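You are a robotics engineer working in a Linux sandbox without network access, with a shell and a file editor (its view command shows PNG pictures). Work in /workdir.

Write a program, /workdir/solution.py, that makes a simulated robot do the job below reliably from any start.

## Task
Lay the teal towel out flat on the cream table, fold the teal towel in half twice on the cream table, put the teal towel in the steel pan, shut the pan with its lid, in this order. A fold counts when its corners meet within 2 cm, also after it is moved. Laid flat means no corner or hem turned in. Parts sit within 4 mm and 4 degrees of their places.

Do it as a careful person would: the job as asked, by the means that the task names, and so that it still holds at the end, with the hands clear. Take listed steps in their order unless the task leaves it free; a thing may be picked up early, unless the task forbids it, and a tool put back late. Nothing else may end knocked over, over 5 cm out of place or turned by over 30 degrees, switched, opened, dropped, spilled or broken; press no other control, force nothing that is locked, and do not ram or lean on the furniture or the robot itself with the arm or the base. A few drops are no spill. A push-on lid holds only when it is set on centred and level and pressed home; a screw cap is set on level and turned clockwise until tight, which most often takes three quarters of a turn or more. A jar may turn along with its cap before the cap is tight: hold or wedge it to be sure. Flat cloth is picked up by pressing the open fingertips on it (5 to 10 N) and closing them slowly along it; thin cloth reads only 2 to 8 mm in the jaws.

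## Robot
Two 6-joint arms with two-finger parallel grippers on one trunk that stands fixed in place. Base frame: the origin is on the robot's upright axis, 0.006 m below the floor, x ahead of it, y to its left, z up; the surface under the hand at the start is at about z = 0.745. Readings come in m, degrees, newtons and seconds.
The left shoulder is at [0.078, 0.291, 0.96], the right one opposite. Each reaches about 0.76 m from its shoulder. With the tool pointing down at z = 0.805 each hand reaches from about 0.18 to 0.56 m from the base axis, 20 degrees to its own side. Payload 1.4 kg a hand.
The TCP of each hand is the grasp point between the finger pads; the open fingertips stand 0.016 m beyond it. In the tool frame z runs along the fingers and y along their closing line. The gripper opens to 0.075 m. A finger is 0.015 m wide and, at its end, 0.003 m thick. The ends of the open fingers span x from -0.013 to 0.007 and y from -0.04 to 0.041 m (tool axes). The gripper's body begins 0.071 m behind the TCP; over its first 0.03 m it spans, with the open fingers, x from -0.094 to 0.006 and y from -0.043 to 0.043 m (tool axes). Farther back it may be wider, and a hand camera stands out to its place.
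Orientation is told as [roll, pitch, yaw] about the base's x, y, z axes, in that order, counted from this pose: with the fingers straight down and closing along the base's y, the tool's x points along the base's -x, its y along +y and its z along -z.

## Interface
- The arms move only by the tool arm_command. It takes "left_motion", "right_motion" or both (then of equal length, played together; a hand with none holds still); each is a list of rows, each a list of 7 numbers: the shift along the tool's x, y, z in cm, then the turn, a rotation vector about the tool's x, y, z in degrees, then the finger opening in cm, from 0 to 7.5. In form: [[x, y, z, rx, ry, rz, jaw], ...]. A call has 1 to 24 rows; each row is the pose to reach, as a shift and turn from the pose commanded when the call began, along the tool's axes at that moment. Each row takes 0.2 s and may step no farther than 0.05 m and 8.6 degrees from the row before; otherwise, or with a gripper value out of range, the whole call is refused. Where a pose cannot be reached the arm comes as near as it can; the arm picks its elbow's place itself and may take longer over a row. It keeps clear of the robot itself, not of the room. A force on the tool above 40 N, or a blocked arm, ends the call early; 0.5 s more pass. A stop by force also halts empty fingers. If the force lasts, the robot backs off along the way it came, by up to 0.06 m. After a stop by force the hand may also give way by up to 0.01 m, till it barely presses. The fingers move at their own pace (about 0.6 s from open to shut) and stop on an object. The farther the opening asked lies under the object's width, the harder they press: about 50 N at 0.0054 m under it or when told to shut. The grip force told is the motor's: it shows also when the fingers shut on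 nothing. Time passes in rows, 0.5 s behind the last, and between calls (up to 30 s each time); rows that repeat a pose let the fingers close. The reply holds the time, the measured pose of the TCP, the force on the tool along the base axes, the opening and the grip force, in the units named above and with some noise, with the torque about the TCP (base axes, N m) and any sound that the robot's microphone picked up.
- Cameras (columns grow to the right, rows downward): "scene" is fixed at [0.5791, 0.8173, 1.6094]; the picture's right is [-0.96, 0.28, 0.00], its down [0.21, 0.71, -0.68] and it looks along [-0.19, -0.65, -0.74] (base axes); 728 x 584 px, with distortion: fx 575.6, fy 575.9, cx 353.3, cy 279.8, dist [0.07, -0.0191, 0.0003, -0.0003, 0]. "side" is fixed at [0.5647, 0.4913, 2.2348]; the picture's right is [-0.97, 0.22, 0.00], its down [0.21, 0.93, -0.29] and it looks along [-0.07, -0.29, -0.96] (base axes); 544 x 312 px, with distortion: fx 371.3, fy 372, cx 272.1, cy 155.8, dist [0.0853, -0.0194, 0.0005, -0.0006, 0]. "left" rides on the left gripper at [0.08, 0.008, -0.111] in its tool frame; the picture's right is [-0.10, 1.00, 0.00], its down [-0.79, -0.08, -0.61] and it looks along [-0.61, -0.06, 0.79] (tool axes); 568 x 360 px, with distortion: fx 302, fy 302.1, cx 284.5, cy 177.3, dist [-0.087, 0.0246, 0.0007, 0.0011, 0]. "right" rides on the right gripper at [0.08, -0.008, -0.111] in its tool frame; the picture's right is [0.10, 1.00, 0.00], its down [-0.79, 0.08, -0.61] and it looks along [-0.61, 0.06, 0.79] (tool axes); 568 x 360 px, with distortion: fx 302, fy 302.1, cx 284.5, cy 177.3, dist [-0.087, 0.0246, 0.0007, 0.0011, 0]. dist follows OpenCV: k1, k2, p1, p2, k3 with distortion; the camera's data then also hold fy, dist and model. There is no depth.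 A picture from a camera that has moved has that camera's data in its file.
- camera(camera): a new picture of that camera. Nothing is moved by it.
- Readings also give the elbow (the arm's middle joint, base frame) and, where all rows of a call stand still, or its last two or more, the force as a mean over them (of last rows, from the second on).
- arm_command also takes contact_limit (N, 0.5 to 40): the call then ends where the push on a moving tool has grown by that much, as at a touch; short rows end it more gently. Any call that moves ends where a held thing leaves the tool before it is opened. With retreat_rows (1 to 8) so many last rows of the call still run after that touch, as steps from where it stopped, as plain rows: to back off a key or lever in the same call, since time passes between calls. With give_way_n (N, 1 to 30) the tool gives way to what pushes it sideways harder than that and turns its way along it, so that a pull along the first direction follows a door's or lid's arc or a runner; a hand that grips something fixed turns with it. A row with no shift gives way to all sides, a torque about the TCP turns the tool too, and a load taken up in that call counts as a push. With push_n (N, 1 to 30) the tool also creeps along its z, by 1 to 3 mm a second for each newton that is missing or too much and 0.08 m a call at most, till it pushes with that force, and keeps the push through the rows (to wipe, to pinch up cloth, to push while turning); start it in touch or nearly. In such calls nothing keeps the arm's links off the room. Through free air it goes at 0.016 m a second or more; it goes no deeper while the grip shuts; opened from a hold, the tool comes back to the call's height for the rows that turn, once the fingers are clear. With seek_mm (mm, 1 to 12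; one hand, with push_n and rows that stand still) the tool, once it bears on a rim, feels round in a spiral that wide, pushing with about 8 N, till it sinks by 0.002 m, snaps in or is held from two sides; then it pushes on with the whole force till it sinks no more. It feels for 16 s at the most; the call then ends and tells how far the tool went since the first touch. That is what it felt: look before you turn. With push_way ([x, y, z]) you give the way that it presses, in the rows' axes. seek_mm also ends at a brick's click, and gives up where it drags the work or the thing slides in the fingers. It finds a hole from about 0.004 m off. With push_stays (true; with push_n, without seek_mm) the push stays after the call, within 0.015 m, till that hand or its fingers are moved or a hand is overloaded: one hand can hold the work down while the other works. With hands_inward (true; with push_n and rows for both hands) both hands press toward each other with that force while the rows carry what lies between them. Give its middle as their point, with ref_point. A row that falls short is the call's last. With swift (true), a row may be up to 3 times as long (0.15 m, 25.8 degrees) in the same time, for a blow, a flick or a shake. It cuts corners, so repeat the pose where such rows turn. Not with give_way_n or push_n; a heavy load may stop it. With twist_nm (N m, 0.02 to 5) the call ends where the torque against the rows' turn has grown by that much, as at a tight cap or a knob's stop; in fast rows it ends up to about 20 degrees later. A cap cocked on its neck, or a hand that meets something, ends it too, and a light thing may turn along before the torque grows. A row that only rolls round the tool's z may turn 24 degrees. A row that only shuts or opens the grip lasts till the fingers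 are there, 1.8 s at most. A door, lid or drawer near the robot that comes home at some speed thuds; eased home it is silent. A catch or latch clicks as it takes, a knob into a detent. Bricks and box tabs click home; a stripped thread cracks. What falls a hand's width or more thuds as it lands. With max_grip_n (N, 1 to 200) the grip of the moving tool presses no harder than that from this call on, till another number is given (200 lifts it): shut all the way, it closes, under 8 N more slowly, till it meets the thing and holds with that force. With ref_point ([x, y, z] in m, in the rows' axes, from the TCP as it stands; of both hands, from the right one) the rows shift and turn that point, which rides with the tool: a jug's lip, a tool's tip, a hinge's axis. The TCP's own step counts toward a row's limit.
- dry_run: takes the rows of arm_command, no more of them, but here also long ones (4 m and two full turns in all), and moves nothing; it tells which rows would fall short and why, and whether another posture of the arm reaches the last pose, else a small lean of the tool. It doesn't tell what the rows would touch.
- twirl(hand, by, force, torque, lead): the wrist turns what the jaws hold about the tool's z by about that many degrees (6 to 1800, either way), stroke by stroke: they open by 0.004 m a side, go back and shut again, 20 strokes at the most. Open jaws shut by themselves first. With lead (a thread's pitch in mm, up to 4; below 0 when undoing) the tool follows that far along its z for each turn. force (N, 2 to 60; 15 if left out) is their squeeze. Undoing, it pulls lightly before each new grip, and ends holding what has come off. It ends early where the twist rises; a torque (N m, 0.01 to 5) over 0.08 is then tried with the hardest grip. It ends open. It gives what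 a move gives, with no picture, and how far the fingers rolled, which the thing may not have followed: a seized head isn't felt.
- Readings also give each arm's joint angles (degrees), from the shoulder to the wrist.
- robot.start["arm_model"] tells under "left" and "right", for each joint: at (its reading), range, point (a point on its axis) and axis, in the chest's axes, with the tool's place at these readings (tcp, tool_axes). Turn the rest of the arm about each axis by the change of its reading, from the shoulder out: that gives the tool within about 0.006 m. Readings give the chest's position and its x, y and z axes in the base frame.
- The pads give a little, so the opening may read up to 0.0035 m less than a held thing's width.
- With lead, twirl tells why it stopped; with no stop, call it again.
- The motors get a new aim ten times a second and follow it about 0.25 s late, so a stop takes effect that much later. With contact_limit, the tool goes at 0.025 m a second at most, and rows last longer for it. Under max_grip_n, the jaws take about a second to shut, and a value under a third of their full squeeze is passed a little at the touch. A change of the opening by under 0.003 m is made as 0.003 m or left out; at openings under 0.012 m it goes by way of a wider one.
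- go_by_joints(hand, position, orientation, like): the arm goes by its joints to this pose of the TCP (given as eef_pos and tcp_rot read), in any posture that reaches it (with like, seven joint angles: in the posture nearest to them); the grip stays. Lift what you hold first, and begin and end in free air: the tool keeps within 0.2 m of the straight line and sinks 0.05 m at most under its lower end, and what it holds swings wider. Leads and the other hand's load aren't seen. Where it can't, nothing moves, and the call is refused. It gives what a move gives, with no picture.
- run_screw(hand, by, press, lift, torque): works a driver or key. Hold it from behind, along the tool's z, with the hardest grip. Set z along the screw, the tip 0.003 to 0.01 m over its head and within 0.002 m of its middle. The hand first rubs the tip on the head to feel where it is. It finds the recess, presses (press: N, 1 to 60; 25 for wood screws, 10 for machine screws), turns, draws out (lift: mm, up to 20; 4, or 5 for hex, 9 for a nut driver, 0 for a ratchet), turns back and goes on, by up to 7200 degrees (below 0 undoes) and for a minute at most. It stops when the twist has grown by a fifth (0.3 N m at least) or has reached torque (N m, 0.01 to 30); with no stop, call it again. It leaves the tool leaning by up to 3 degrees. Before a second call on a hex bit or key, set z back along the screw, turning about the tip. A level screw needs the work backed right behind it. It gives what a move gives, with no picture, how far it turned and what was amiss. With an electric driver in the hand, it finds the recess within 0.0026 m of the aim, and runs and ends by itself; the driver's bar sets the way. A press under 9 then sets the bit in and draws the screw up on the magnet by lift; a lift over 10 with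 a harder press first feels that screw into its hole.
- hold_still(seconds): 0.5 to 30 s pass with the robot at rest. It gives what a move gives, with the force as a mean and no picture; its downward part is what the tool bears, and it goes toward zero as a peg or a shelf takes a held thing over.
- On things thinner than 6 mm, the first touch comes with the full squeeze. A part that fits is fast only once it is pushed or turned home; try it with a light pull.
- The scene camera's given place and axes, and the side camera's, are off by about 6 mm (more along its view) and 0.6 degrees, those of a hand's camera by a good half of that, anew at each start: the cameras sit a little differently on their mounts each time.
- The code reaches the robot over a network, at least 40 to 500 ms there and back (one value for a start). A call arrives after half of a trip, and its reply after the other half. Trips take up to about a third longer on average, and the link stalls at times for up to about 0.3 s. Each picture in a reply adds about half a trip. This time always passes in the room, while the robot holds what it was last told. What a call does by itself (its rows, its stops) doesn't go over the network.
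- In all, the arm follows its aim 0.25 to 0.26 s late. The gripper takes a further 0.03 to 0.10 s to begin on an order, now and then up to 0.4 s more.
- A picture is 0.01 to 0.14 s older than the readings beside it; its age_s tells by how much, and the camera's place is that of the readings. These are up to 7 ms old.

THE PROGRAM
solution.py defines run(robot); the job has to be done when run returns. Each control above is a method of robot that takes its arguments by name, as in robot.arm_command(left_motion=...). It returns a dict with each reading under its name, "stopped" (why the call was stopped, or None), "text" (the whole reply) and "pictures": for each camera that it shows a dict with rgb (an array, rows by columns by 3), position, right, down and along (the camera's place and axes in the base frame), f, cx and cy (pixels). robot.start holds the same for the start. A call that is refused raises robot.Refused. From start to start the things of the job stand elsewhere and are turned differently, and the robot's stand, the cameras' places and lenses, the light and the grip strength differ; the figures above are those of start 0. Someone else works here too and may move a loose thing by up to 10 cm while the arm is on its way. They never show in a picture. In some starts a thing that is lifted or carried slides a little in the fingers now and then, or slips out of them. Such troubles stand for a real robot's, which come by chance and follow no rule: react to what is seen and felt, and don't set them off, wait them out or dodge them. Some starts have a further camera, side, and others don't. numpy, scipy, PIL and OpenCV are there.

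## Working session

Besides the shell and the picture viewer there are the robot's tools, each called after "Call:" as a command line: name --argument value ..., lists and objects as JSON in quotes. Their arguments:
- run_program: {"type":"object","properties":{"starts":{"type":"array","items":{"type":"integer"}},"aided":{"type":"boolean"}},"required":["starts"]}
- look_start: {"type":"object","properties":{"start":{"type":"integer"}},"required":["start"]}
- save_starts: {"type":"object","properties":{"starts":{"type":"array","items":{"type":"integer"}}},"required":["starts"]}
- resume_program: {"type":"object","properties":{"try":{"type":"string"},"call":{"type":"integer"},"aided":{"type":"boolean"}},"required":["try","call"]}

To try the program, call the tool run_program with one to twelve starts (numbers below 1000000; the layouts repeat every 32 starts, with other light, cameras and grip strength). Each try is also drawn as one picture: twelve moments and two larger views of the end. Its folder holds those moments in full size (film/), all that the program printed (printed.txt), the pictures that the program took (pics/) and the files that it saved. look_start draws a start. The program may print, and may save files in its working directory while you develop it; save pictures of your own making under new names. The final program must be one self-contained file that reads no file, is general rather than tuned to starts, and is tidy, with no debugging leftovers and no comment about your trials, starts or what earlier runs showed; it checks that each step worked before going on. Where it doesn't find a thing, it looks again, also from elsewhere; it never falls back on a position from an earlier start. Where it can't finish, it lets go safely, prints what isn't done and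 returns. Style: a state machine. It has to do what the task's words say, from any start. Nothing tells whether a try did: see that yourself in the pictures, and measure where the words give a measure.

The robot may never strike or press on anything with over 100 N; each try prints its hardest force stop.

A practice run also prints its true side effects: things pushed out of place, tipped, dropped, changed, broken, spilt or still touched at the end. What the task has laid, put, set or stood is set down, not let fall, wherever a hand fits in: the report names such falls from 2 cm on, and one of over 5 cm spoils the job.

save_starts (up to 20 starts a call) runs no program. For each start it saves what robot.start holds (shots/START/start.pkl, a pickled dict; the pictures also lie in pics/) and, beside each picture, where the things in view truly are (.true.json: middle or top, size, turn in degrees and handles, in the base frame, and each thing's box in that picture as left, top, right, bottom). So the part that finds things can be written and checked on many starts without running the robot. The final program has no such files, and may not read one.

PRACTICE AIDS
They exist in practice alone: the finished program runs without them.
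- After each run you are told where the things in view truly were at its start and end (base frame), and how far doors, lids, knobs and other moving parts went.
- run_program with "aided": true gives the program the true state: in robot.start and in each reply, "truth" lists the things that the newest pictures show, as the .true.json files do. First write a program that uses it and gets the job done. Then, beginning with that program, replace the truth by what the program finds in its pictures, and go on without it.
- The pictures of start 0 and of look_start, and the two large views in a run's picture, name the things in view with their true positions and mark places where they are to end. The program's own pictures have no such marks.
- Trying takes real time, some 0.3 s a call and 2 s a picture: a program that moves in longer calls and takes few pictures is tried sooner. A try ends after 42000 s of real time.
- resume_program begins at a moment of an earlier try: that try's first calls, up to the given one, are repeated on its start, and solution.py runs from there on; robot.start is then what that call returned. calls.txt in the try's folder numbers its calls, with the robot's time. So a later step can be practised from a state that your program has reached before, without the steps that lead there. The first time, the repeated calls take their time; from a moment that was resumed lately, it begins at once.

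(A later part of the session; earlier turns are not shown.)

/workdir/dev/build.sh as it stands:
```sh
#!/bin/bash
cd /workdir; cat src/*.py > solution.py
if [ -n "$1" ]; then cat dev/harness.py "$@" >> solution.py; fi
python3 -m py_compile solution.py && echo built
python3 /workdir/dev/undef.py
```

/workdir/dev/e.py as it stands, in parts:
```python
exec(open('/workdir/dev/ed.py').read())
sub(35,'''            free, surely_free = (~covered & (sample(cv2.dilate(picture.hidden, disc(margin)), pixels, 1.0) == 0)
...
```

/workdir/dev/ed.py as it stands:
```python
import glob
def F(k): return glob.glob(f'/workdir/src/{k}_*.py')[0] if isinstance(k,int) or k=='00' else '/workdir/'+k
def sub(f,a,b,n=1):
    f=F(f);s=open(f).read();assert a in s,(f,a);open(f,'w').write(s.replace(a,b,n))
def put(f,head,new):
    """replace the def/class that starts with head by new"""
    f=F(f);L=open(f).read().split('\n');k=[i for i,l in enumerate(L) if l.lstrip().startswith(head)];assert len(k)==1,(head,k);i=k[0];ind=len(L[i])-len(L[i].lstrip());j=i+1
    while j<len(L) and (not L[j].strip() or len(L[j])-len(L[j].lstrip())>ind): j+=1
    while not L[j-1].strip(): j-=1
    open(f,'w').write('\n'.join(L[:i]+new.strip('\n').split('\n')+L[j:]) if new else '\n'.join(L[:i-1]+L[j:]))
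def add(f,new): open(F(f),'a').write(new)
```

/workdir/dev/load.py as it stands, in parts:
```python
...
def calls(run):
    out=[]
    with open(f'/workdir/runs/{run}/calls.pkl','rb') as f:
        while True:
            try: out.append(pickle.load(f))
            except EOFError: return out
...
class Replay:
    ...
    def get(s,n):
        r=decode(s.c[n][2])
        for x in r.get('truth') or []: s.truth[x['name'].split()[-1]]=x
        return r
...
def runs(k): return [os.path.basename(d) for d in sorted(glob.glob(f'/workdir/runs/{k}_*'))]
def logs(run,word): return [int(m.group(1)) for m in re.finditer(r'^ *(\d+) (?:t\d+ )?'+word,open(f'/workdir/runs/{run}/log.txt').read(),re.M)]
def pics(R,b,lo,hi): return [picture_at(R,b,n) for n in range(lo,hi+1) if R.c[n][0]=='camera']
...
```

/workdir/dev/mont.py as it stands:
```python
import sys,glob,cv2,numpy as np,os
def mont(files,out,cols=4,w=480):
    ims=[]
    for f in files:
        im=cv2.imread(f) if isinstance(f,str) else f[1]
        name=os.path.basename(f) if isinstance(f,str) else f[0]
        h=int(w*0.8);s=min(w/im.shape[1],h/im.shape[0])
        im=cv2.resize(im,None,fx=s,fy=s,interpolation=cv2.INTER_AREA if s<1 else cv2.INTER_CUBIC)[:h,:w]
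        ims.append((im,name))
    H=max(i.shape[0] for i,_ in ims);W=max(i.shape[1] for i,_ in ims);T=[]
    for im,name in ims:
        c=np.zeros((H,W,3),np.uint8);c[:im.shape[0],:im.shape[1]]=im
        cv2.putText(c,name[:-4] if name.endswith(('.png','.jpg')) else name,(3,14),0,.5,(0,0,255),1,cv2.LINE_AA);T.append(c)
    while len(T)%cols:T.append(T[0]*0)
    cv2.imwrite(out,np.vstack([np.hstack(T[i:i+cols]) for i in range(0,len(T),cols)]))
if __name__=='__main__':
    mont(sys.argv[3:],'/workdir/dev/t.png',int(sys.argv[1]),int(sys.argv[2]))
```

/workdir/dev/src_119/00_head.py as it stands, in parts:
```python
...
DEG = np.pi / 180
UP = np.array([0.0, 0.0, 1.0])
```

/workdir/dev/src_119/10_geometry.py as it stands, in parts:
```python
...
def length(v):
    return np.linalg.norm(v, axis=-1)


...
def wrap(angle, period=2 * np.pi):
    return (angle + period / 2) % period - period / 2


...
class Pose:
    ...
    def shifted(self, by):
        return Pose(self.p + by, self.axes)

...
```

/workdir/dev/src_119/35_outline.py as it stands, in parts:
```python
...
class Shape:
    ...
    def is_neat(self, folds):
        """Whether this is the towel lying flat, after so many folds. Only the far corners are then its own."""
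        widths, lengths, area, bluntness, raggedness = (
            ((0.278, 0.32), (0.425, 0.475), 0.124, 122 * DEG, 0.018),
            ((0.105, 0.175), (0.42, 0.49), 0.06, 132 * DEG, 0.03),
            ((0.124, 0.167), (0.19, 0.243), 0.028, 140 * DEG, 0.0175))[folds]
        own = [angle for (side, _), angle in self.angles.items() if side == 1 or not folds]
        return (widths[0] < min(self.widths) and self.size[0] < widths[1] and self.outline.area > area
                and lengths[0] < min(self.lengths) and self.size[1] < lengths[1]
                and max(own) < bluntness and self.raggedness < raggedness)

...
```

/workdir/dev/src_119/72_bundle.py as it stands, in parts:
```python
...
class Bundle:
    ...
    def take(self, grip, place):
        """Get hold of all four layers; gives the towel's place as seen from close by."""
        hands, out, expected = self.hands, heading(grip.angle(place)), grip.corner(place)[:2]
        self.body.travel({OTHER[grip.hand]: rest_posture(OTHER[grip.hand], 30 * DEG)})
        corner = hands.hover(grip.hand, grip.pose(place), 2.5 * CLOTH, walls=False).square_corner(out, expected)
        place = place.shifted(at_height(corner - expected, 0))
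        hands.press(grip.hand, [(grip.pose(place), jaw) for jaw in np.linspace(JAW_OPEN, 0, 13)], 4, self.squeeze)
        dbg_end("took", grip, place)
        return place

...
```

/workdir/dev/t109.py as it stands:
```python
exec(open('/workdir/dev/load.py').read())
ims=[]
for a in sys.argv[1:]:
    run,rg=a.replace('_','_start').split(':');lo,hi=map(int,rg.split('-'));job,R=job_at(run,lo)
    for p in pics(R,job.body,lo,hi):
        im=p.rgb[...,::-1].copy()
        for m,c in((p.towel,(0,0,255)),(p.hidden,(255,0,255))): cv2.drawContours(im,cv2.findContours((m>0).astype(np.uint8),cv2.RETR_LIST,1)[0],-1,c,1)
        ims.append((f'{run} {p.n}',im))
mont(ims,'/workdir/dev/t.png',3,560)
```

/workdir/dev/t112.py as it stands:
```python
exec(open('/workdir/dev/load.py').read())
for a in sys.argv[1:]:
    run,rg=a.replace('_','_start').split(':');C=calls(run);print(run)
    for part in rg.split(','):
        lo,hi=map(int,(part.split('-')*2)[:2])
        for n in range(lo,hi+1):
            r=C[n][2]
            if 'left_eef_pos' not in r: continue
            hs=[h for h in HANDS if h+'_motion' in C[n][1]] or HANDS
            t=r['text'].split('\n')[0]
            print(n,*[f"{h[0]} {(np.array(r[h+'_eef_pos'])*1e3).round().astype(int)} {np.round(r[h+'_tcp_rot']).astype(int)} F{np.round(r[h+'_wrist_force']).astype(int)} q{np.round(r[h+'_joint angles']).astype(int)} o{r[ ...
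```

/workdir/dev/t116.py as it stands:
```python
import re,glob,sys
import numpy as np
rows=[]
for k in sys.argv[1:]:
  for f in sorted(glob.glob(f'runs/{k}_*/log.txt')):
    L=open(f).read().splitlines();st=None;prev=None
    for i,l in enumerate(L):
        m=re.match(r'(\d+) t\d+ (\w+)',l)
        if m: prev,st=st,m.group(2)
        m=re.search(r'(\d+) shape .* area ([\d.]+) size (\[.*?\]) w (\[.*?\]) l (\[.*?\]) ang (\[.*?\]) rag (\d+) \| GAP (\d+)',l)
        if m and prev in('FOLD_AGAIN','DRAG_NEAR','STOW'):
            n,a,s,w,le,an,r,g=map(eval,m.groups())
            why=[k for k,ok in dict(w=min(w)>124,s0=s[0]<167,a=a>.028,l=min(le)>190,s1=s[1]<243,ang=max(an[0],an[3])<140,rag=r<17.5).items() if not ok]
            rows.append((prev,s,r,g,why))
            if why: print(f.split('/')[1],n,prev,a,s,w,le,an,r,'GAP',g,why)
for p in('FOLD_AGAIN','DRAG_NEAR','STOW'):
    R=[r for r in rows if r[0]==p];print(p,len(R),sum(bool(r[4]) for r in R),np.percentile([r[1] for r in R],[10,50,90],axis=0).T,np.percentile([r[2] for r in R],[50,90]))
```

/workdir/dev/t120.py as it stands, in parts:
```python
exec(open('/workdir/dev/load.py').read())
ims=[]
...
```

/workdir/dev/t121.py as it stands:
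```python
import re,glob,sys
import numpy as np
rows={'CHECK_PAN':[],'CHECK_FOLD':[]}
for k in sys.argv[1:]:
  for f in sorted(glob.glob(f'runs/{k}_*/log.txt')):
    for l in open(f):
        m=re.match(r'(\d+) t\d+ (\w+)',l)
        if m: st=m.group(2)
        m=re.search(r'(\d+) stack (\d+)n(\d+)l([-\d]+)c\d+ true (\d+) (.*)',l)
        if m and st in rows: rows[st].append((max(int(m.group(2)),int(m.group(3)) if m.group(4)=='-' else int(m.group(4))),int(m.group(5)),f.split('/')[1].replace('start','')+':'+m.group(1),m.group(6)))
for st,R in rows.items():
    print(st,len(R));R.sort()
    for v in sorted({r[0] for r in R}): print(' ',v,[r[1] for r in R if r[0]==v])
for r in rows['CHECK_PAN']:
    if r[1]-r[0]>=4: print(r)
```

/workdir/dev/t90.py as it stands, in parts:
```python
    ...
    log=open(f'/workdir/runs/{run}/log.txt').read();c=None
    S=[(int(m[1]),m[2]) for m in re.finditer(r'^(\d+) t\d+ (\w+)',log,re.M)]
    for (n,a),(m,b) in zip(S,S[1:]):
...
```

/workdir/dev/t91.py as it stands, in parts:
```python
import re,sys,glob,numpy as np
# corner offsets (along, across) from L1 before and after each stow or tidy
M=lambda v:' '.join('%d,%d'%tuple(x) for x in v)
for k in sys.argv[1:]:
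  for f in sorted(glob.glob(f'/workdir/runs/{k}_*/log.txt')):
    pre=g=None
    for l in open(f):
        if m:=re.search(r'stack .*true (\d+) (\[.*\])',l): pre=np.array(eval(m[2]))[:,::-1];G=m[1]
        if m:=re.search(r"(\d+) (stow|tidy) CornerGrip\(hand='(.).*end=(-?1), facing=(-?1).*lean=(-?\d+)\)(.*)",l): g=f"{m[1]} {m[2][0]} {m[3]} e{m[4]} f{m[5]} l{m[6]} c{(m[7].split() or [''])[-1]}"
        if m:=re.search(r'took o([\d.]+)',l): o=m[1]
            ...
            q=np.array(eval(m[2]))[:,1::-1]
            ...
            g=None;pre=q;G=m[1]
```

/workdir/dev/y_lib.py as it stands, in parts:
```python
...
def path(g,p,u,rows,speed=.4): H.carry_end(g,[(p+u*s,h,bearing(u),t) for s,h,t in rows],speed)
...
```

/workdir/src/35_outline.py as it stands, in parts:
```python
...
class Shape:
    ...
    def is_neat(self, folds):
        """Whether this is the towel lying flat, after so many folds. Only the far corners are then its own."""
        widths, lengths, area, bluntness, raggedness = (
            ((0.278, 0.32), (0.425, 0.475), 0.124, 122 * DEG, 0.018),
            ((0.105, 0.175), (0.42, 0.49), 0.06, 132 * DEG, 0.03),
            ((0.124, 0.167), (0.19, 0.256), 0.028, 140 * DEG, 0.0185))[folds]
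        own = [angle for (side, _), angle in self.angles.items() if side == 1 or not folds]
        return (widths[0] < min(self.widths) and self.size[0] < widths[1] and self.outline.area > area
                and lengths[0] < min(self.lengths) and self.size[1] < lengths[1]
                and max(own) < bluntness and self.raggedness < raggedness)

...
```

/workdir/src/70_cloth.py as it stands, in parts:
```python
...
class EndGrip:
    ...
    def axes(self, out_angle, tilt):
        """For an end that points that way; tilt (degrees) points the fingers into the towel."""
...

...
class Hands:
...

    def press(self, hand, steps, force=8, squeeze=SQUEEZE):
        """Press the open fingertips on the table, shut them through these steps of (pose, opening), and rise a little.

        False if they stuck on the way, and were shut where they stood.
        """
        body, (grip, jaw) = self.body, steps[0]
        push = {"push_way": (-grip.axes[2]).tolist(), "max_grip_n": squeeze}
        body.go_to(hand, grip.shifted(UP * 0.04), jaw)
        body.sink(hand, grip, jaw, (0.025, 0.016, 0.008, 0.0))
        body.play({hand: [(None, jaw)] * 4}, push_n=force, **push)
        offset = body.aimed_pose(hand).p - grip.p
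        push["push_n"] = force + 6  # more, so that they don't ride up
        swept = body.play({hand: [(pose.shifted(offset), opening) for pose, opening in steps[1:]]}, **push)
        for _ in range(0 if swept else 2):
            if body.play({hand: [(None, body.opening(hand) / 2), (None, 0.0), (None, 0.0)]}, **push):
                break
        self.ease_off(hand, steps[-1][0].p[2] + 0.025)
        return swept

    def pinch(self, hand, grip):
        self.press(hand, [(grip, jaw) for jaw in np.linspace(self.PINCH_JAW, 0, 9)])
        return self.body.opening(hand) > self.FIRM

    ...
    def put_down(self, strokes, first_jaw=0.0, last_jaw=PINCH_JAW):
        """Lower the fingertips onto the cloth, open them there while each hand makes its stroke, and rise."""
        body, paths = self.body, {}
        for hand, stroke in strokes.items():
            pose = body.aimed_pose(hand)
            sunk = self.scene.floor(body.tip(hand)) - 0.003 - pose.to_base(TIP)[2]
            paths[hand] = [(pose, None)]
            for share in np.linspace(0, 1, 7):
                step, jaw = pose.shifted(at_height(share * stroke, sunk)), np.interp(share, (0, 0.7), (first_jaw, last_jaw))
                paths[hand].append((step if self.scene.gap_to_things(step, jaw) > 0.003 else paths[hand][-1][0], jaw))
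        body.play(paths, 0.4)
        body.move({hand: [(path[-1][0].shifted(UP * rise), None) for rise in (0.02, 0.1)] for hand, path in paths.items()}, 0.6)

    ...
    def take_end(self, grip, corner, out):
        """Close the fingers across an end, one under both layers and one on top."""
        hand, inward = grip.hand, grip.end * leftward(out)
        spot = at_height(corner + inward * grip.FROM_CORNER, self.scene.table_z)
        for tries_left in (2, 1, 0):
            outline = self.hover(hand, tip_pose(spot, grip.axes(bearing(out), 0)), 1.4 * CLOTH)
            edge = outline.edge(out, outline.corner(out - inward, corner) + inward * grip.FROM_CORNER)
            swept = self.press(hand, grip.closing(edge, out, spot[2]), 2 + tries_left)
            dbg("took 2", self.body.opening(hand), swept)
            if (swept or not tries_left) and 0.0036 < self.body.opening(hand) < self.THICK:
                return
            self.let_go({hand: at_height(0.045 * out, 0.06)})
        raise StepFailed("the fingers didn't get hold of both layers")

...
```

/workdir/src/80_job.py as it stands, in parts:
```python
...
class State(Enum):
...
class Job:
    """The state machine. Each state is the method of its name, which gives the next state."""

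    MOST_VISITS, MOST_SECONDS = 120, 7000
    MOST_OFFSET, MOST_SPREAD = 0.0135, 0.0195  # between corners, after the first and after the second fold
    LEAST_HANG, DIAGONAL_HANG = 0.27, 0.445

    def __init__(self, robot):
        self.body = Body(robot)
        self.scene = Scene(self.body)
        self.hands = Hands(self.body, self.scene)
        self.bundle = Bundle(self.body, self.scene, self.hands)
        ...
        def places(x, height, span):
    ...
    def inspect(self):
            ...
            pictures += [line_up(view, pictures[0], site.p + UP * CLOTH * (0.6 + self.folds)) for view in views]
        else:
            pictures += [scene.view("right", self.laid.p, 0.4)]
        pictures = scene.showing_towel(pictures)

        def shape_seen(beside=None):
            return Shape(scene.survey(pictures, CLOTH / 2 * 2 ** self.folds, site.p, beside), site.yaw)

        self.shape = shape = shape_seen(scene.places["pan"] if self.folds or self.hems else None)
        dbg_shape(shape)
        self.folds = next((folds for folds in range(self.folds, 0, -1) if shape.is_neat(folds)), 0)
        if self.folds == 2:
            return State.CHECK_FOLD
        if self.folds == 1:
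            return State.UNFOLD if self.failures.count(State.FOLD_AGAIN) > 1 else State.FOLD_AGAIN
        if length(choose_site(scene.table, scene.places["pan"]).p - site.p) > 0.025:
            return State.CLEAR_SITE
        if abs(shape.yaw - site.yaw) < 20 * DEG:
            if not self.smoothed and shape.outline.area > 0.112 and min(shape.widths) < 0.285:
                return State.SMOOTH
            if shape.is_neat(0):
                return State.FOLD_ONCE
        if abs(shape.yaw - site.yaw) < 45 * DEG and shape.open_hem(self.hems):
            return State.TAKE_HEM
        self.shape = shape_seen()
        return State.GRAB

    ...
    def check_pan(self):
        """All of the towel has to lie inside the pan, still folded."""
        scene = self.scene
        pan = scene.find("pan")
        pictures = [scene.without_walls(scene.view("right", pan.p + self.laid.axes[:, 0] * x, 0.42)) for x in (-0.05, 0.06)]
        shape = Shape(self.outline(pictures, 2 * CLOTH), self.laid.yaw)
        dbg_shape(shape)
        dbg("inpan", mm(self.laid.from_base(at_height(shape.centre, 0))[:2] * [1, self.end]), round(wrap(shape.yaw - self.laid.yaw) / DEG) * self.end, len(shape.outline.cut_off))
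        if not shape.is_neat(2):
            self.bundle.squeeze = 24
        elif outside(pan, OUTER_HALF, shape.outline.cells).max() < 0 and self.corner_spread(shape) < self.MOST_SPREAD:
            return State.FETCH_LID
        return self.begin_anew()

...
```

```bash
cd /workdir; python3 dev/t121.py $(seq 111 119) | sed -n '1,/CHECK_FOLD/p'; for r in 114 115 116 118 119; do python3 dev/t91.py $r; done | cut -c1-200
```

```text
CHECK_PAN 29
  4 [13]
  7 [14]
  8 [26]
  9 [13]
  10 [13]
  13 [12, 13, 17]
  14 [13]
  15 [15, 16]
  18 [15, 17, 17, 18, 18, 18]
  20 [17, 21]
  22 [14, 23]
  25 [17]
  26 [18, 23, 28]
  27 [12]
  29 [16]
  32 [32]
  34 [29]
CHECK_FOLD 130
114_34 190 s r e-1 f-1 l0 c6 o17.5 6 > 11 | -2,0 1,-2 -5,-1 | -1,5 0,3 -7,8
115_78 261 t l e-1 f1 l0 c o12.0 9 > 11 | 0,4 0,1 -8,3 | -2,3 -5,7 -9,6
115_78 292 t l e-1 f1 l0 c o14.8 11 > 8 | -2,2 -5,6 -9,5 | 2,0 0,3 -5,2
115_78 581 t l e-1 f1 l0 c o12.0 18 > 16 | 0,8 0,6 -11,-6 | 1,6 5,2 -3,-8
115_79 371 t l e-1 f1 l0 c o6.0 13 > 15 | 0,-2 5,3 -6,-1 | -4,0 8,4 -7,4
115_79 404 t l e-1 f1 l0 c o7.5 15 > 19 | -4,0 8,4 -7,4 | 1,-3 11,-1 -8,4
115_79 435 t l e-1 f1 l0 c o9.0 19 > 17 | 2,-2 11,0 -7,4 | 0,0 10,2 -6,6
115_80 314 t l e-1 f1 l0 c o10.0 17 > 14 | 4,12 6,10 -11,5 | 5,9 6,8 -8,6
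115_80 345 t l e-1 f1 l0 c o12.9 14 > 14 | 4,10 5,9 -9,6 | 6,7 6,6 -8,8
115_80 403 s r e-1 f-1 l-15 c18 o16.6 15 > 18 | 6,6 7,5 -8,7 | 7,3 8,-1 -8,6
115_81 279 t l e-1 f1 l0 c o13.3 13 > 13 | 2,4 1,1 -8,-4 | 7,-4 6,-9 -5,-11
115_81 314 t l e-1 f1 l0 c o13.3 13 > 15 | 8,-2 7,-8 -3,-10 | 8,-2 5,-5 -5,-9
115_81 345 t l e-1 f1 l0 c o15.1 15 > 18 | 8,-2 5,-5 -5,-9 | 9,-4 11,-14 -5,-9
115_81 406 s r e-1 f1 l-10 c40 o10.4 18 > 32 | 10,-4 12,-13 -3,-9 | 3,-2 1,-21 -25,-18
115_81 883 t l e-1 f1 l0 c o8.6 15 > 16 | 0,10 -1,10 -11,0 | 6,2 11,-4 3,-14
115_81 914 t l e-1 f1 l0 c o10.1 16 > 23 | 6,2 11,-4 4,-14 | 2,11 9,-4 -2,-11
115_81 946 t l e-1 f1 l0 c o9.2 23 > 22 | 2,12 10,-3 -1,-11 | 2,12 9,-7 -3,-9
115_82 259 t r e1 f1 l0 c o9.0 16 > 18 | 4,-7 16,-2 0,-9 | 9,-12 17,-6 9,-14
115_82 289 s r e1 f1 l0 c20 o12.2 18 > 29 | 8,-12 16,-7 8,-14 | 15,-15 19,-13 14,-25
115_82 646 s r e1 f1 l0 c20 o11.5 12 > 13 | 2,-3 5,3 -5,-4 | 2,-3 4,7 -1,-5
115_83 272 t l e-1 f1 l0 c o11.2 14 > 12 | 2,4 2,5 -12,1 | -1,4 -4,11 -10,4
115_83 320 t l e-1 f1 l0 c o15.0 10 > 14 | 0,4 -2,9 -9,3 | -9,6 0,2 -12,7
115_83 355 t l e-1 f1 l0 c o14.7 14 > 13 | -10,6 0,3 -13,6 | 9,-2 10,-3 -3,1
115_83 393 s r e-1 f-1 l-10 c10 o19.2 13 > 12 | 8,-2 10,-2 -3,1 | 11,-2 12,-2 1,3
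115_84 430 t l e-1 f1 l0 c o11.9 23 > 23 | 8,-11 3,-10 -3,-23 | -3,-5 -5,-8 -8,-22
115_84 461 t l e-1 f1 l0 c o14.2 23 > 26 | -2,-6 -4,-9 -7,-23 | 0,-7 1,-14 -1,-26
115_84 676 t l e-1 f1 l0 c o11.2 17 > 18 | 6,-6 7,1 -6,-10 | 0,-3 4,1 -8,-11
115_84 734 t l e-1 f1 l0 c o12.2 18 > 18 | 0,-4 4,1 -8,-13 | -2,-2 2,3 -7,-13
115_84 765 t l e-1 f1 l0 c o12.4 18 > 19 | -2,-2 2,3 -7,-13 | -3,0 -1,6 -8,-11
115_84 798 s r e-1 f-1 l-15 c20 o12.4 19 > 15 | -4,0 -2,6 -9,-12 | -2,-5 0,4 -10,-8
115_86 261 t r e1 f1 l0 c o5.9 17 > 16 | 2,2 17,3 0,4 | -3,4 8,8 -8,11
115_86 296 t r e1 f1 l0 c o6.8 16 > 17 | -4,4 7,8 -9,11 | 0,3 10,8 -6,13
115_86 330 t r e1 f1 l0 c o6.3 17 > 15 | 0,2 11,7 -5,12 | -2,3 8,8 -6,13
115_86 735 t r e1 f1 l0 c o8.2 17 > 18 | 2,4 14,6 -1,-2 | 0,8 12,12 1,1
115_86 769 t r e1 f1 l5 c o9.3 18 > 20 | 0,8 12,13 1,1 | 3,9 15,12 3,4
115_86 844 t r e1 f1 l5 c o9.5 19 > 19 | 2,8 8,16 -1,7 | 7,4 15,11 5,5
115_86 880 s r e1 f1 l5 c26 o11.4 19 > 26 | 7,4 15,12 5,5 | 9,10 13,23 7,15
115_87 416 t l e-1 f1 l0 c o12.0 19 > 22 | 0,6 3,-2 -16,-5 | -1,7 9,-12 -8,-14
115_87 448 t l e-1 f1 l0 c o11.5 22 > 20 | 0,8 9,-12 -8,-13 | 4,2 10,-15 -6,-15
115_87 480 t l e-1 f1 l0 c o12.3 20 > 23 | 4,2 10,-15 -6,-15 | 3,5 12,-16 -3,-17
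115_87 764 t l e-1 f1 l0 c o9.0 14 > 17 | 0,10 5,9 -5,0 | -2,10 11,5 -4,-2
115_87 796 t l e-1 f1 l0 c o10.0 17 > 16 | -2,10 11,6 -4,-2 | -1,11 12,4 -3,-3
115_87 853 s r e-1 f-1 l-5 c5 o14.5 16 > 17 | -2,10 11,4 -3,-3 | -1,10 13,6 -4,4
118_73 299 s r e1 f1 l0 c20 o10.4 14 > 18 | 2,4 -1,10 -12,8 | -3,-6 -1,-5 -15,-10
118_88 610 s r e-1 f-1 l0 c0 o14.6 18 > 13 | -4,6 6,-2 -12,0 | 5,4 14,-2 5,-6
118_90 393 s r e1 f1 l0 c24 o12.5 11 > 13 | 2,0 6,0 -5,4 | 9,-4 13,-1 6,-3
118_91 290 s r e-1 f-1 l-10 c10 o10.4 16 > 23 | 2,-14 6,-10 -7,-2 | -21,9 -16,15 -18,15
118_94 689 s r e-1 f-1 l-15 c15 o9.9 18 > 13 | -2,-12 9,-10 -7,-3 | -11,1 2,-1 -6,-4
118_95 320 s r e-1 f-1 l0 c0 o15.7 14 > 183 | 0,8 6,9 -7,2 | 170,-34 180,-31 175,-35
118_95 882 s r e-1 f-1 l0 c0 o16.9 17 > 237 | -2,8 7,9 -10,11 | -222,24 14,5 8,-1
119_205 282 s r e-1 f-1 l-5 c20 o16.0 21 > 28 | -4,10 -2,10 -17,12 | 4,7 9,11 -9,26
119_212 362 s r e1 f1 l0 c20 o11.1 13 > 16 | 4,6 11,4 -2,3 | 2,5 9,6 -8,5
119_73 388 s r e1 f1 l0 c20 o11.3 18 > 38 | -2,4 0,2 -15,9 | -6,3 -23,-6 -15,-34
119_89 465 s r e-1 f-1 l-10 c10 o14.0 10 > 28 | 4,-8 3,2 -6,-5 | 11,13 -13,25 -2,14
119_95 275 s r e-1 f-1 l0 c0 o16.6 18 > 17 | -2,6 7,9 -11,6 | 2,9 13,11 1,8
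119_96 612 s r e-1 f-1 l-15 c15 o10.7 17 > 17 | 2,-6 9,-14 0,-8 | 6,-5 14,-9 8,-7
119_97 339 s r e-1 f-1 l-10 c10 o11.5 16 > 18 | 6,-4 12,-3 1,-15 | 0,-3 5,0 7,-17
119_98 386 s r e-1 f1 l0 c20 o14.6 14 > 28 | 4,4 6,2 -3,-9 | 3,2 11,-5 -14,-17
119_98 816 s r e-1 f1 l0 c20 o11.2 13 > 15 | 4,-2 -1,10 -8,1 | 12,-3 9,10 -1,-2
119_99 752 s r e-1 f-1 l-10 c10 o9.5 11 > 14 | 2,-4 1,-1 -8,-7 | 3,-4 -1,6 -6,6
```

```bash
cd /workdir; sed -e 's/\\| GAP (\\d+)/\\| (?:gaps|open) \\[?(-?\\d+)/' -e 's/if why: print/print/' dev/t116.py > dev/t122.py; python3 dev/t122.py $(seq -w 095 119) 2>/dev/null | cut -c1-150
```

```text
100_start34 78 FOLD_AGAIN 0.065 [150, 449] [136, 146] [445, 440] [117, 101, 98, 109] 6 GAP 3 ['s1']
110_start55 275 FOLD_AGAIN 0.043 [234, 280] [144, 140] [234, 261] [114, 113, 72, 125] 87 GAP 0 ['s0', 's1', 'rag']
110_start57 390 STOW 0.034 [183, 243] [168, 126] [217, 222] [121, 127, 96, 84] 17 GAP 0 ['s0', 's1']
110_start58 448 STOW 0.033 [151, 258] [137, 139] [220, 228] [94, 85, 95, 134] 20 GAP 0 ['s1', 'rag']
110_start62 662 STOW 0.034 [175, 242] [150, 129] [225, 236] [111, 117, 104, 79] 21 GAP 0 ['s0', 'rag']
110_start63 311 STOW 0.035 [176, 249] [159, 138] [208, 222] [121, 147, 99, 115] 17 GAP 0 ['s0', 's1']
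110_start63 761 FOLD_AGAIN 0.034 [163, 249] [136, 141] [231, 232] [110, 122, 83, 107] 19 GAP 0 ['s1', 'rag']
110_start63 781 DRAG_NEAR 0.034 [161, 250] [137, 142] [235, 231] [106, 114, 75, 105] 18 GAP 0 ['s1', 'rag']
110_start63 822 STOW 0.031 [150, 248] [109, 90] [237, 245] [109, 133, 112, 81] 34 GAP 0 ['w', 's1', 'rag']
113_start67 337 FOLD_AGAIN 0.043 [212, 305] [163, 137] [236, 292] [96, 139, 105, 116] 54 GAP 0 ['s0', 's1', 'rag']
113_start68 523 FOLD_AGAIN 0.043 [174, 334] [57, 135] [300, 321] [101, 159, 144, 115] 51 GAP 0 ['w', 's0', 's1', 'rag']
113_start70 691 FOLD_AGAIN 0.039 [167, 293] [150, 145] [227, 251] [144, 122, 116, 108] 26 GAP 0 ['s0', 's1', 'ang', 'rag']
113_start72 454 FOLD_AGAIN 0.037 [160, 264] [136, 145] [225, 254] [113, 111, 116, 100] 16 GAP 0 ['s1']
113_start74 250 FOLD_AGAIN 0.038 [181, 284] [170, 130] [213, 282] [101, 117, 125, 109] 20 GAP 0 ['s0', 's1', 'rag']
118_start91 731 FOLD_AGAIN 0.035 [154, 238] [138, 149] [223, 228] [121, 125, 94, 94] 8 GAP 0 []
118_start91 754 DRAG_NEAR 0.035 [155, 239] [140, 151] [221, 231] [127, 113, 90, 101] 8 GAP 0 []
118_start91 799 STOW 0.035 [174, 240] [159, 146] [211, 239] [104, 118, 100, 92] 8 GAP 0 ['s0']
118_start95 350 STOW 0.033 [181, 255] [137, 118] [220, 239] [121, 125, 100, 84] 34 GAP 0 ['w', 's0', 's1', 'rag']
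118_start95 911 STOW 0.034 [185, 262] [178, 110] [226, 236] [91, 123, 101, 92] 23 GAP 0 ['w', 's0', 's1', 'rag']
FOLD_AGAIN 9 8 [[153.2 167.  216.4]
 [246.8 284.  357. ]] [20.  60.6]
DRAG_NEAR 2 1 [[155.6 158.  160.4]
 [240.1 244.5 248.9]] [13. 17.]
STOW 8 8 [[150.7 175.5 183.6]
 [241.4 248.5 259.2]] [20.5 34. ]
```

```bash
cd /workdir; python3 - <<'E'
exec(open('dev/ed.py').read())
sub(35,'140 * DEG, 0.0185)','140 * DEG, 0.0175)')
sub(80,'''        if not shape.is_neat(2):
''','''        if not shape.is_neat(2) or shape.size[1] > 0.243:  # a layer that has slipped out of the grip sticks out a little
''')
E
cat > dev/t123.py <<'E'
exec(open('/workdir/dev/load.py').read())
for k in sys.argv[1:]:
  for run in runs(k):
    C=calls(run);last=None;S=[(int(a),b) for a,b in re.findall(r'^(\d+) t\d+ (\w+)',open(f'runs/{run}/log.txt').read(),re.M)];o=[]
    for n,c in enumerate(C):
        for x in c[2].get('truth') or []:
            if x['name'].endswith('pan'):
                p=np.r_[np.array(x['centre'][:2])*1e3,x['yaw']]
                if last is None: last=p
                d=p-last;d[2]=wrap(d[2],180)
                if length(d)>2.5: o.append(f"{n}{[b for a,b in S if a<n][-1].lower()}{d.round().astype(int).tolist()}".replace(' ',''));last=p
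    if o: print(run,*o)
E
python3 dev/t123.py 115 118 119
```

```text
Traceback (most recent call last):
  File "/workdir/dev/t123.py", line 8, in <module>
    p=np.r_[np.array(x['centre'][:2])*1e3,x['yaw']]
                     ~^^^^^^^^^^
KeyError: 'centre'
```

```bash
cd /workdir; grep -n "0.243\|0.0175" src/*.py | cut -c1-200; sed -i "s/if x\['name'\].endswith('pan'):/if x['name'].endswith('pan') and 'centre' in x:/" dev/t123.py; python3 dev/t123.py 115 118 119
```

```text
src/35_outline.py:95:            ((0.124, 0.167), (0.19, 0.256), 0.028, 140 * DEG, 0.0175))[folds]
src/80_job.py:485:        if not shape.is_neat(2) or shape.size[1] > 0.243:  # a layer that has slipped out of the grip sticks out a little
115_start80 498shut_pan[-1,-5,1] 504shut_pan[0,7,0] 505shut_pan[0,-7,0] 507shut_pan[0,9,1] 508shut_pan[0,-11,0]
115_start82 764shut_pan[-1,-4,1] 766shut_pan[0,6,-1] 767shut_pan[2,-7,0] 769shut_pan[-4,11,0] 770shut_pan[3,-11,1]
115_start83 494shut_pan[-2,-3,1] 495shut_pan[1,5,-1] 497shut_pan[-3,-7,2] 498shut_pan[1,8,0] 505shut_pan[4,-2,0] 507shut_pan[4,-1,0] 509shut_pan[4,-2,0] 510shut_pan[3,-1,0]
115_start84 901shut_pan[6,-1,2] 902shut_pan[-3,0,-1] 904shut_pan[7,0,1] 905shut_pan[-8,-1,0] 915shut_pan[0,5,0] 917shut_pan[-1,3,0] 918shut_pan[0,3,0]
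115_start86 976shut_pan[3,-2,0] 988shut_pan[-2,-2,1]
115_start87 947shut_pan[-1,-5,1] 953shut_pan[0,5,0] 954shut_pan[-1,-7,0]
118_start88 709shut_pan[0,-3,1] 715shut_pan[0,3,0] 716shut_pan[-1,-7,0] 729shut_pan[-3,0,0]
118_start90 518shut_pan[2,-2,0]
118_start92 22calibrate[-4,-3,0] 23calibrate[-35,-21,0] 24calibrate[-45,-27,0]
118_start94 791shut_pan[3,0,0] 794shut_pan[4,0,1] 795shut_pan[-4,0,0] 809shut_pan[-1,3,0]
119_start205 341grab[27,6,0]
119_start212 460shut_pan[3,-2,-2] 464shut_pan[6,-1,0] 466shut_pan[-5,6,1] 467shut_pan[9,-6,0]
119_start89 166recover[62,-56,-1] 691take_tail[-1,-3,0]
119_start95 379shut_pan[2,6,0]
119_start97 454shut_pan[-4,-1,1] 458shut_pan[-4,-3,2] 460shut_pan[7,4,1] 461shut_pan[-3,-2,1] 472shut_pan[-4,7,0] 474shut_pan[-2,5,0]
119_start98 838stow[4,1,1] 927shut_pan[-3,-1,-1] 929shut_pan[0,3,0] 930shut_pan[0,5,0] 931shut_pan[0,3,0] 932shut_pan[0,4,0] 933shut_pan[0,4,0]
119_start99 864shut_pan[-1,4,0] 870shut_pan[0,6,-1] 871shut_pan[-2,-7,0]
```

```bash
cd /workdir; awk '$1>=305 && $1<=350' runs/119_start205/log.txt | cut -c1-200; python3 dev/t112.py 119_205:318-342 | cut -c1-200; python3 dev/t109.py 119_205:318-342
```

```text
     306 off o18.7 GAP 28 [[-11, -1, 6], [-4, 3, 8], [0, 8, 13], [15, -10, 19]] [[-30, 103, 31], [68, 109, 13], [56, -119, 7], [-82, -101, 25]] 47
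306 t557 CHECK_PAN 
     308 locate right True 0.93 moved 3 pan err [0, 0, 1] 0.2
     312 shape [650, -85] yaw -27 area 0.033 size [157, 247] w [144, 111] l [222, 217] ang [116, 113, 99, 125] rag 20 | GAP 28 [[-9, 7, 6], [-5, -1, 8], [-4, -7, 13], [18, 0, 19]] at [648, -213]
     312 inpan [0, -7] -6 77
312 t562 INSPECT 
     324 shape [647, -89] yaw -27 area 0.030 size [152, 235] w [141, 108] l [195, 230] ang [104, 115, 103, 97] rag 18 | GAP 28 [[-9, 7, 6], [-5, -1, 8], [-4, -7, 13], [18, 0, 19]] at [648, -213]
330 t589 GRAB 
     342 held ('r', 2, 27)
342 t614 TAKE_TAIL [5.1]
     349 hang 430 [-47, 34, 422]
119_start205
319 r [ 556 -202  979] [ 21  20 -72] F[-7  1 -2] q[-1 42  0 56 67 65 78] o75 
321 l [586 155 958] [ 25   3 -99] F[-8  4 -3] q[ 22  45   0  53  59  99 -79] o75 
323 r [ 531   -7 1007] [ 36   7 -54] F[-1  0 -2] q[24 35  0 63 47 78 84] o75 
325 r [ 555 -207  980] [ 21  19 -72] F[-10   2  -4] q[-2 41  0 57 66 66 78] o75 
327 l [587 155 959] [ 25   3 -99] F[-3  2  0] q[ 22  45   0  53  59  99 -79] o75 
329 r [ 531  -13 1006] [ 36   6 -54] F[-2 -1 -2] q[23 35  0 64 47 78 83] o75 
331 l [ 270  335 1022] [ 0 -7  9] F[3 0 2] q[-10  -9   0 103  79  90   0] o75 
332 r [ 591 -186  843] [ -1 -32  15] F[4 1 1] q[12 47  0 74 28 90 -2] o75 
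334 r [ 632 -182  795] [ -2 -31  15] F[ 8  2 -2] q[12 62  0 56 31 90 -3] o45 
335 r [ 634 -181  790] [ -2 -32  15] F[2 1 2] q[12 62  0 57 29 90 -3] o45 
336 r [ 635 -181  784] [ -1 -33  15] F[5 2 3] q[12 62  0 59 27 90 -3] o45 
337 r [ 636 -181  782] [ -1 -34  15] F[1 1 4] q[12 62  0 60 24 89 -3] o45 
338 r [ 636 -180  782] [ -1 -35  15] F[6 1 4] q[12 61  0 63 22 89 -3] o45 
339 r [ 638 -181  780] [ -1 -35  15] F[-5 -2  7] q[12 61  0 63 21 89 -3] o45 
340 r [ 676 -168  776] [ -1 -44  16] F[-2  0 15] q[12 66  0 59 12 88 -3] o5 
341 r [ 706 -161  778] [ -1 -45  16] F[-14  -3  12] q[12 75  0 39 21 88 -3] o5 
```

View /workdir/dev/t.png

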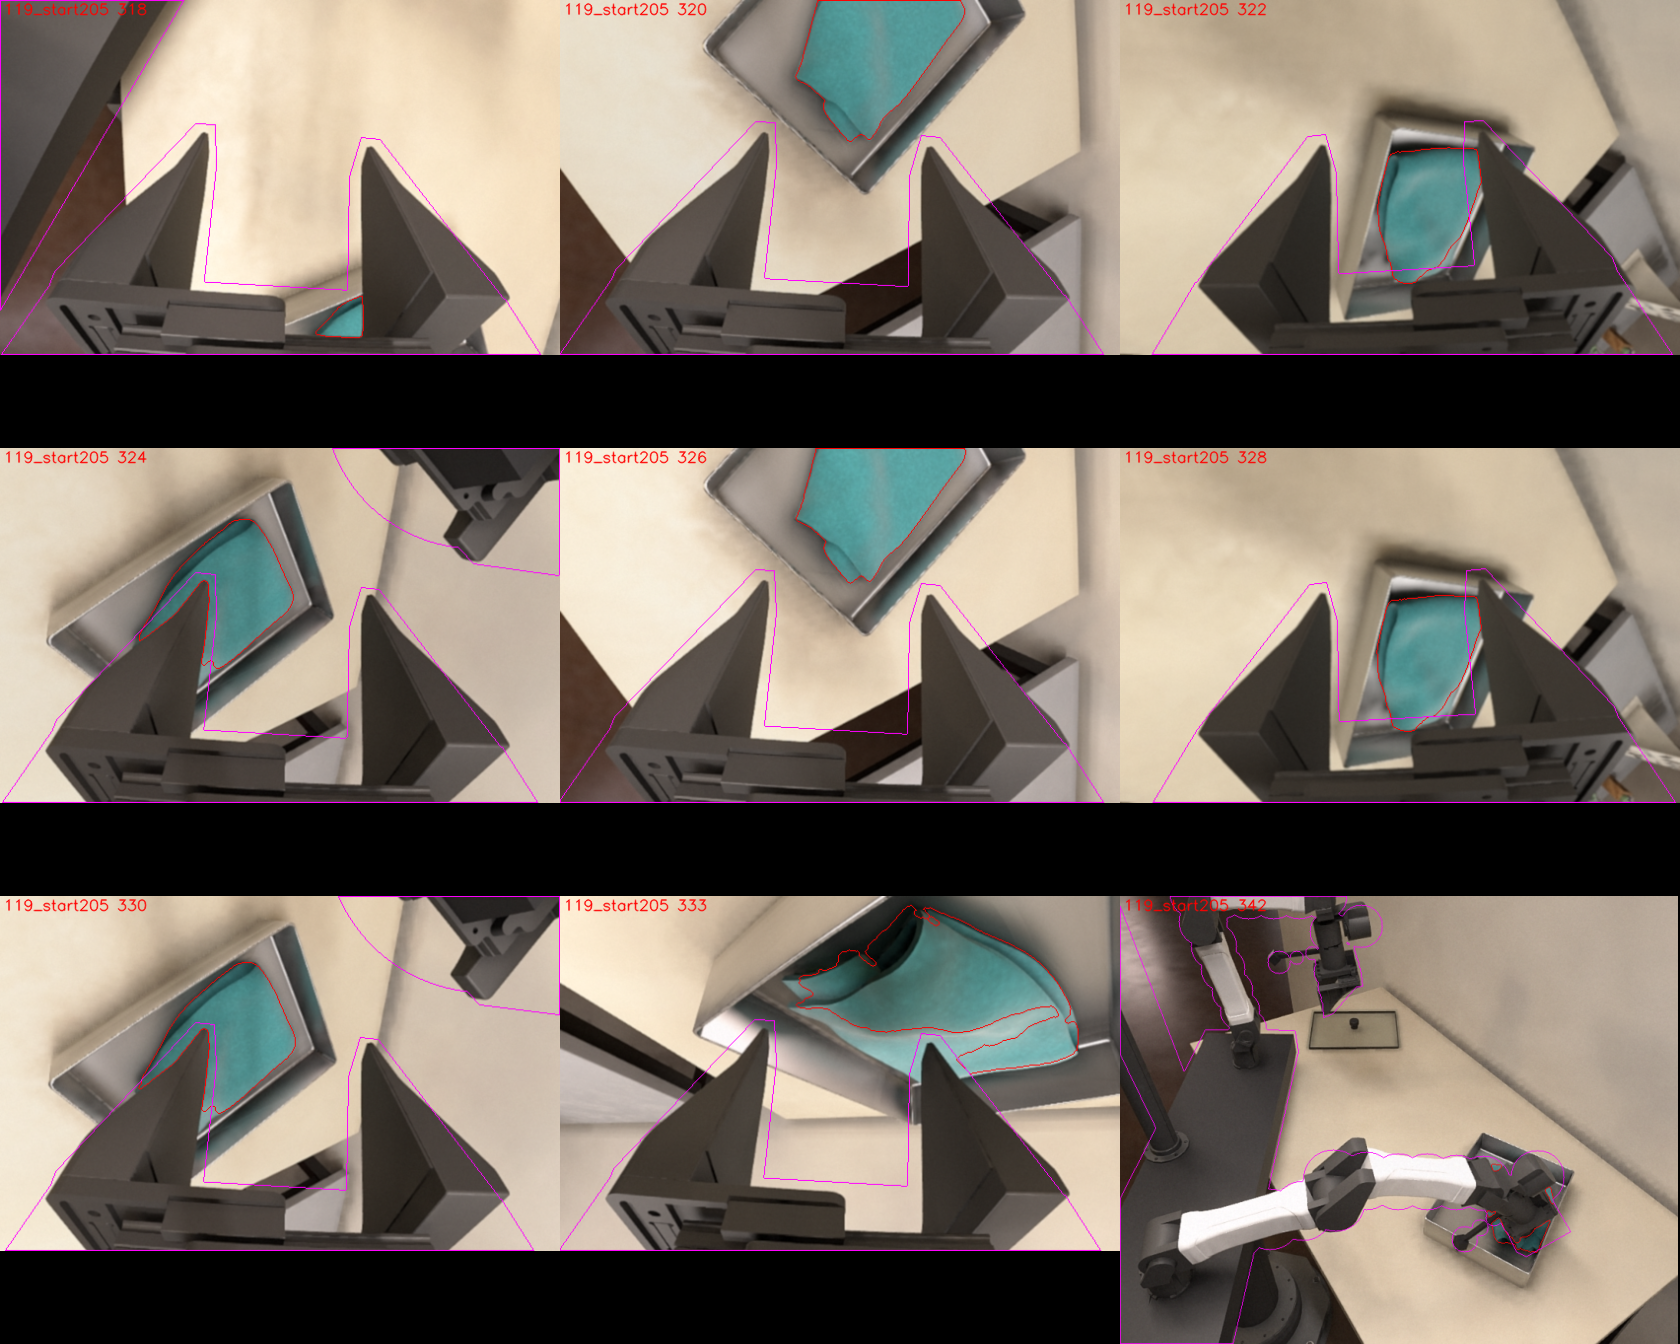

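```bash
cd /workdir; python3 - <<'E'
exec(open('dev/ed.py').read())
sub(70,'def press(self, hand, steps, force=8, squeeze=SQUEEZE):','def press(self, hand, steps, forces, squeeze=SQUEEZE):')
sub(70,'''        False if they stuck on the way, and were shut where they stood.
''','''        The second force is for the shutting: more, so that they don't ride up.
        False if they stuck on the way, and were shut where they stood.
''')
sub(70,'push_n=force, **push)','push_n=forces[0], **push)')
sub(70,'''force + 6  # more, so that they don't ride up''','forces[1]')
sub(70,'''        self.press(hand, [(grip, jaw) for jaw in np.linspace(self.PINCH_JAW, 0, 9)])
''','''        share = np.interp(length(grip.axes[:2, 2]), (0.25, 0.53), (1, 0.45))  # a leaning hand skids if it presses hard
        self.press(hand, [(grip, jaw) for jaw in np.linspace(self.PINCH_JAW, 0, 9)], (8 * share, 14 * share))
''')
sub(70,'spot[2]), 2 + tries_left)','spot[2]), (2 + tries_left, 8 + tries_left))')
sub(72,'13)], 4, self.squeeze)','13)], (4, 10), self.squeeze)')
sub(80,'''        self.shape = shape = shape_seen(scene.places["pan"] if self.folds or self.hems else None)
''','''        laid_down = self.folds or self.hems
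        self.shape = shape = shape_seen(scene.places["pan"] if laid_down else None)
''')
sub(80,'''        self.shape = shape_seen()
''','''        self.shape = shape_seen() if laid_down else shape
''')
E
grep -n "\.press(" src/*.py | cut -c1-160; sed -i "s/^for r in rows\['CHECK_PAN'\]:/for r in rows['CHECK_PAN']+rows['CHECK_FOLD']:/; s/if r\[1\]-r\[0\]>=4/if abs(r[1]-r[0])>=4/" dev/t121.py; python3 dev/t121.py 116 117 118 119
```

```text
src/70_cloth.py:98:        self.press(hand, [(grip, jaw) for jaw in np.linspace(self.PINCH_JAW, 0, 9)], (8 * share, 14 * share))
src/70_cloth.py:254:            swept = self.press(hand, grip.closing(edge, out, spot[2]), (2 + tries_left, 8 + tries_left))
src/72_bundle.py:103:        hands.press(grip.hand, [(grip.pose(place), jaw) for jaw in np.linspace(JAW_OPEN, 0, 13)], (4, 10), self.squeeze)
CHECK_PAN 12
  7 [14]
  9 [13]
  10 [13]
  13 [13, 17]
  15 [15, 16]
  18 [17, 18, 18]
  22 [23]
  26 [28]
CHECK_FOLD 44
  10 [13, 191]
  11 [10, 11]
  12 [11, 14, 16]
  13 [11, 11, 17, 191]
  14 [14, 17]
  15 [13, 13, 14, 14, 16, 21]
  16 [14, 14, 16, 16, 16, 18, 20]
  17 [12, 18, 18, 18]
  18 [16, 17, 18, 20]
  19 [17, 18, 19, 23]
  20 [23]
  21 [18, 37]
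  23 [23]
  43 [13]
  52 [23]
(7, 14, '119_99:787', '[[2, -2], [-2, 2], [8, -2], [8, -7]]')
(9, 13, '118_94:725', '[[0, 5], [0, -5], [0, 8], [-4, 0]]')
(13, 17, '119_95:310', '[[-5, -1], [5, 1], [7, 12], [3, -1]]')
(10, 191, '118_91:767', '[[-3, -3], [3, 3], [7, 4], [-25, -184]]')
(12, 16, '118_90:350', '[[1, -2], [-1, 2], [2, 4], [5, -11]]')
(13, 17, '118_95:880', '[[-4, 1], [4, -1], [5, 8], [7, -9]]')
(13, 191, '118_91:744', '[[-3, -3], [3, 3], [7, 6], [-23, -183]]')
(15, 21, '119_205:280', '[[-5, 2], [5, -2], [5, 0], [7, -15]]')
(16, 20, '119_205:257', '[[-5, 2], [5, -2], [5, 1], [7, -14]]')
(17, 12, '118_95:295', '[[-4, 0], [4, 0], [5, 5], [-2, -5]]')
(19, 23, '118_94:277', '[[-5, 1], [5, -1], [8, 3], [17, -9]]')
(21, 37, '119_101:892', '[[8, 3], [-8, -3], [20, 1], [27, -16]]')
(43, 13, '119_101:653', '[[-4, 3], [4, -3], [0, 0], [-7, -8]]')
(52, 23, '119_101:391', '[[-5, -5], [5, 5], [-4, 11], [-2, -12]]')
```

```bash
cd /workdir; python3 - <<'E'
exec(open('dev/ed.py').read())
sub(70,'[(path[-1][0].shifted(UP * rise), None) for rise','[(path[-1][0].shifted(UP * rise), last_jaw) for rise')
sub(80,'MOST_VISITS, MOST_SECONDS = 120, 7000','MOST_VISITS, MOST_SECONDS = 200, 8000')
E
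cat > dev/var.py <<'E'
MAX_T=2400
def after(job,name,nxt):
    global MAX_T
    if name=='fold_once' and ROBOT.t<2200: MAX_T=max(MAX_T,ROBOT.t+450)
    if nxt is State.FETCH_LID and not job.stowed and ROBOT.t<2400: MAX_T=max(MAX_T,ROBOT.t+300)
    if nxt is State.GRAB and ROBOT.t>2050: MAX_T=0
    return nxt
E
dev/build.sh dev/var.py dev/job.py; rm -rf dev/src_120; cp -r src dev/src_120; df -h /workdir | tail -1
```

```text
built
undefined set() set() unused {'VARIANT'}
/dev/vda        252G   28G   54G  34% /
```

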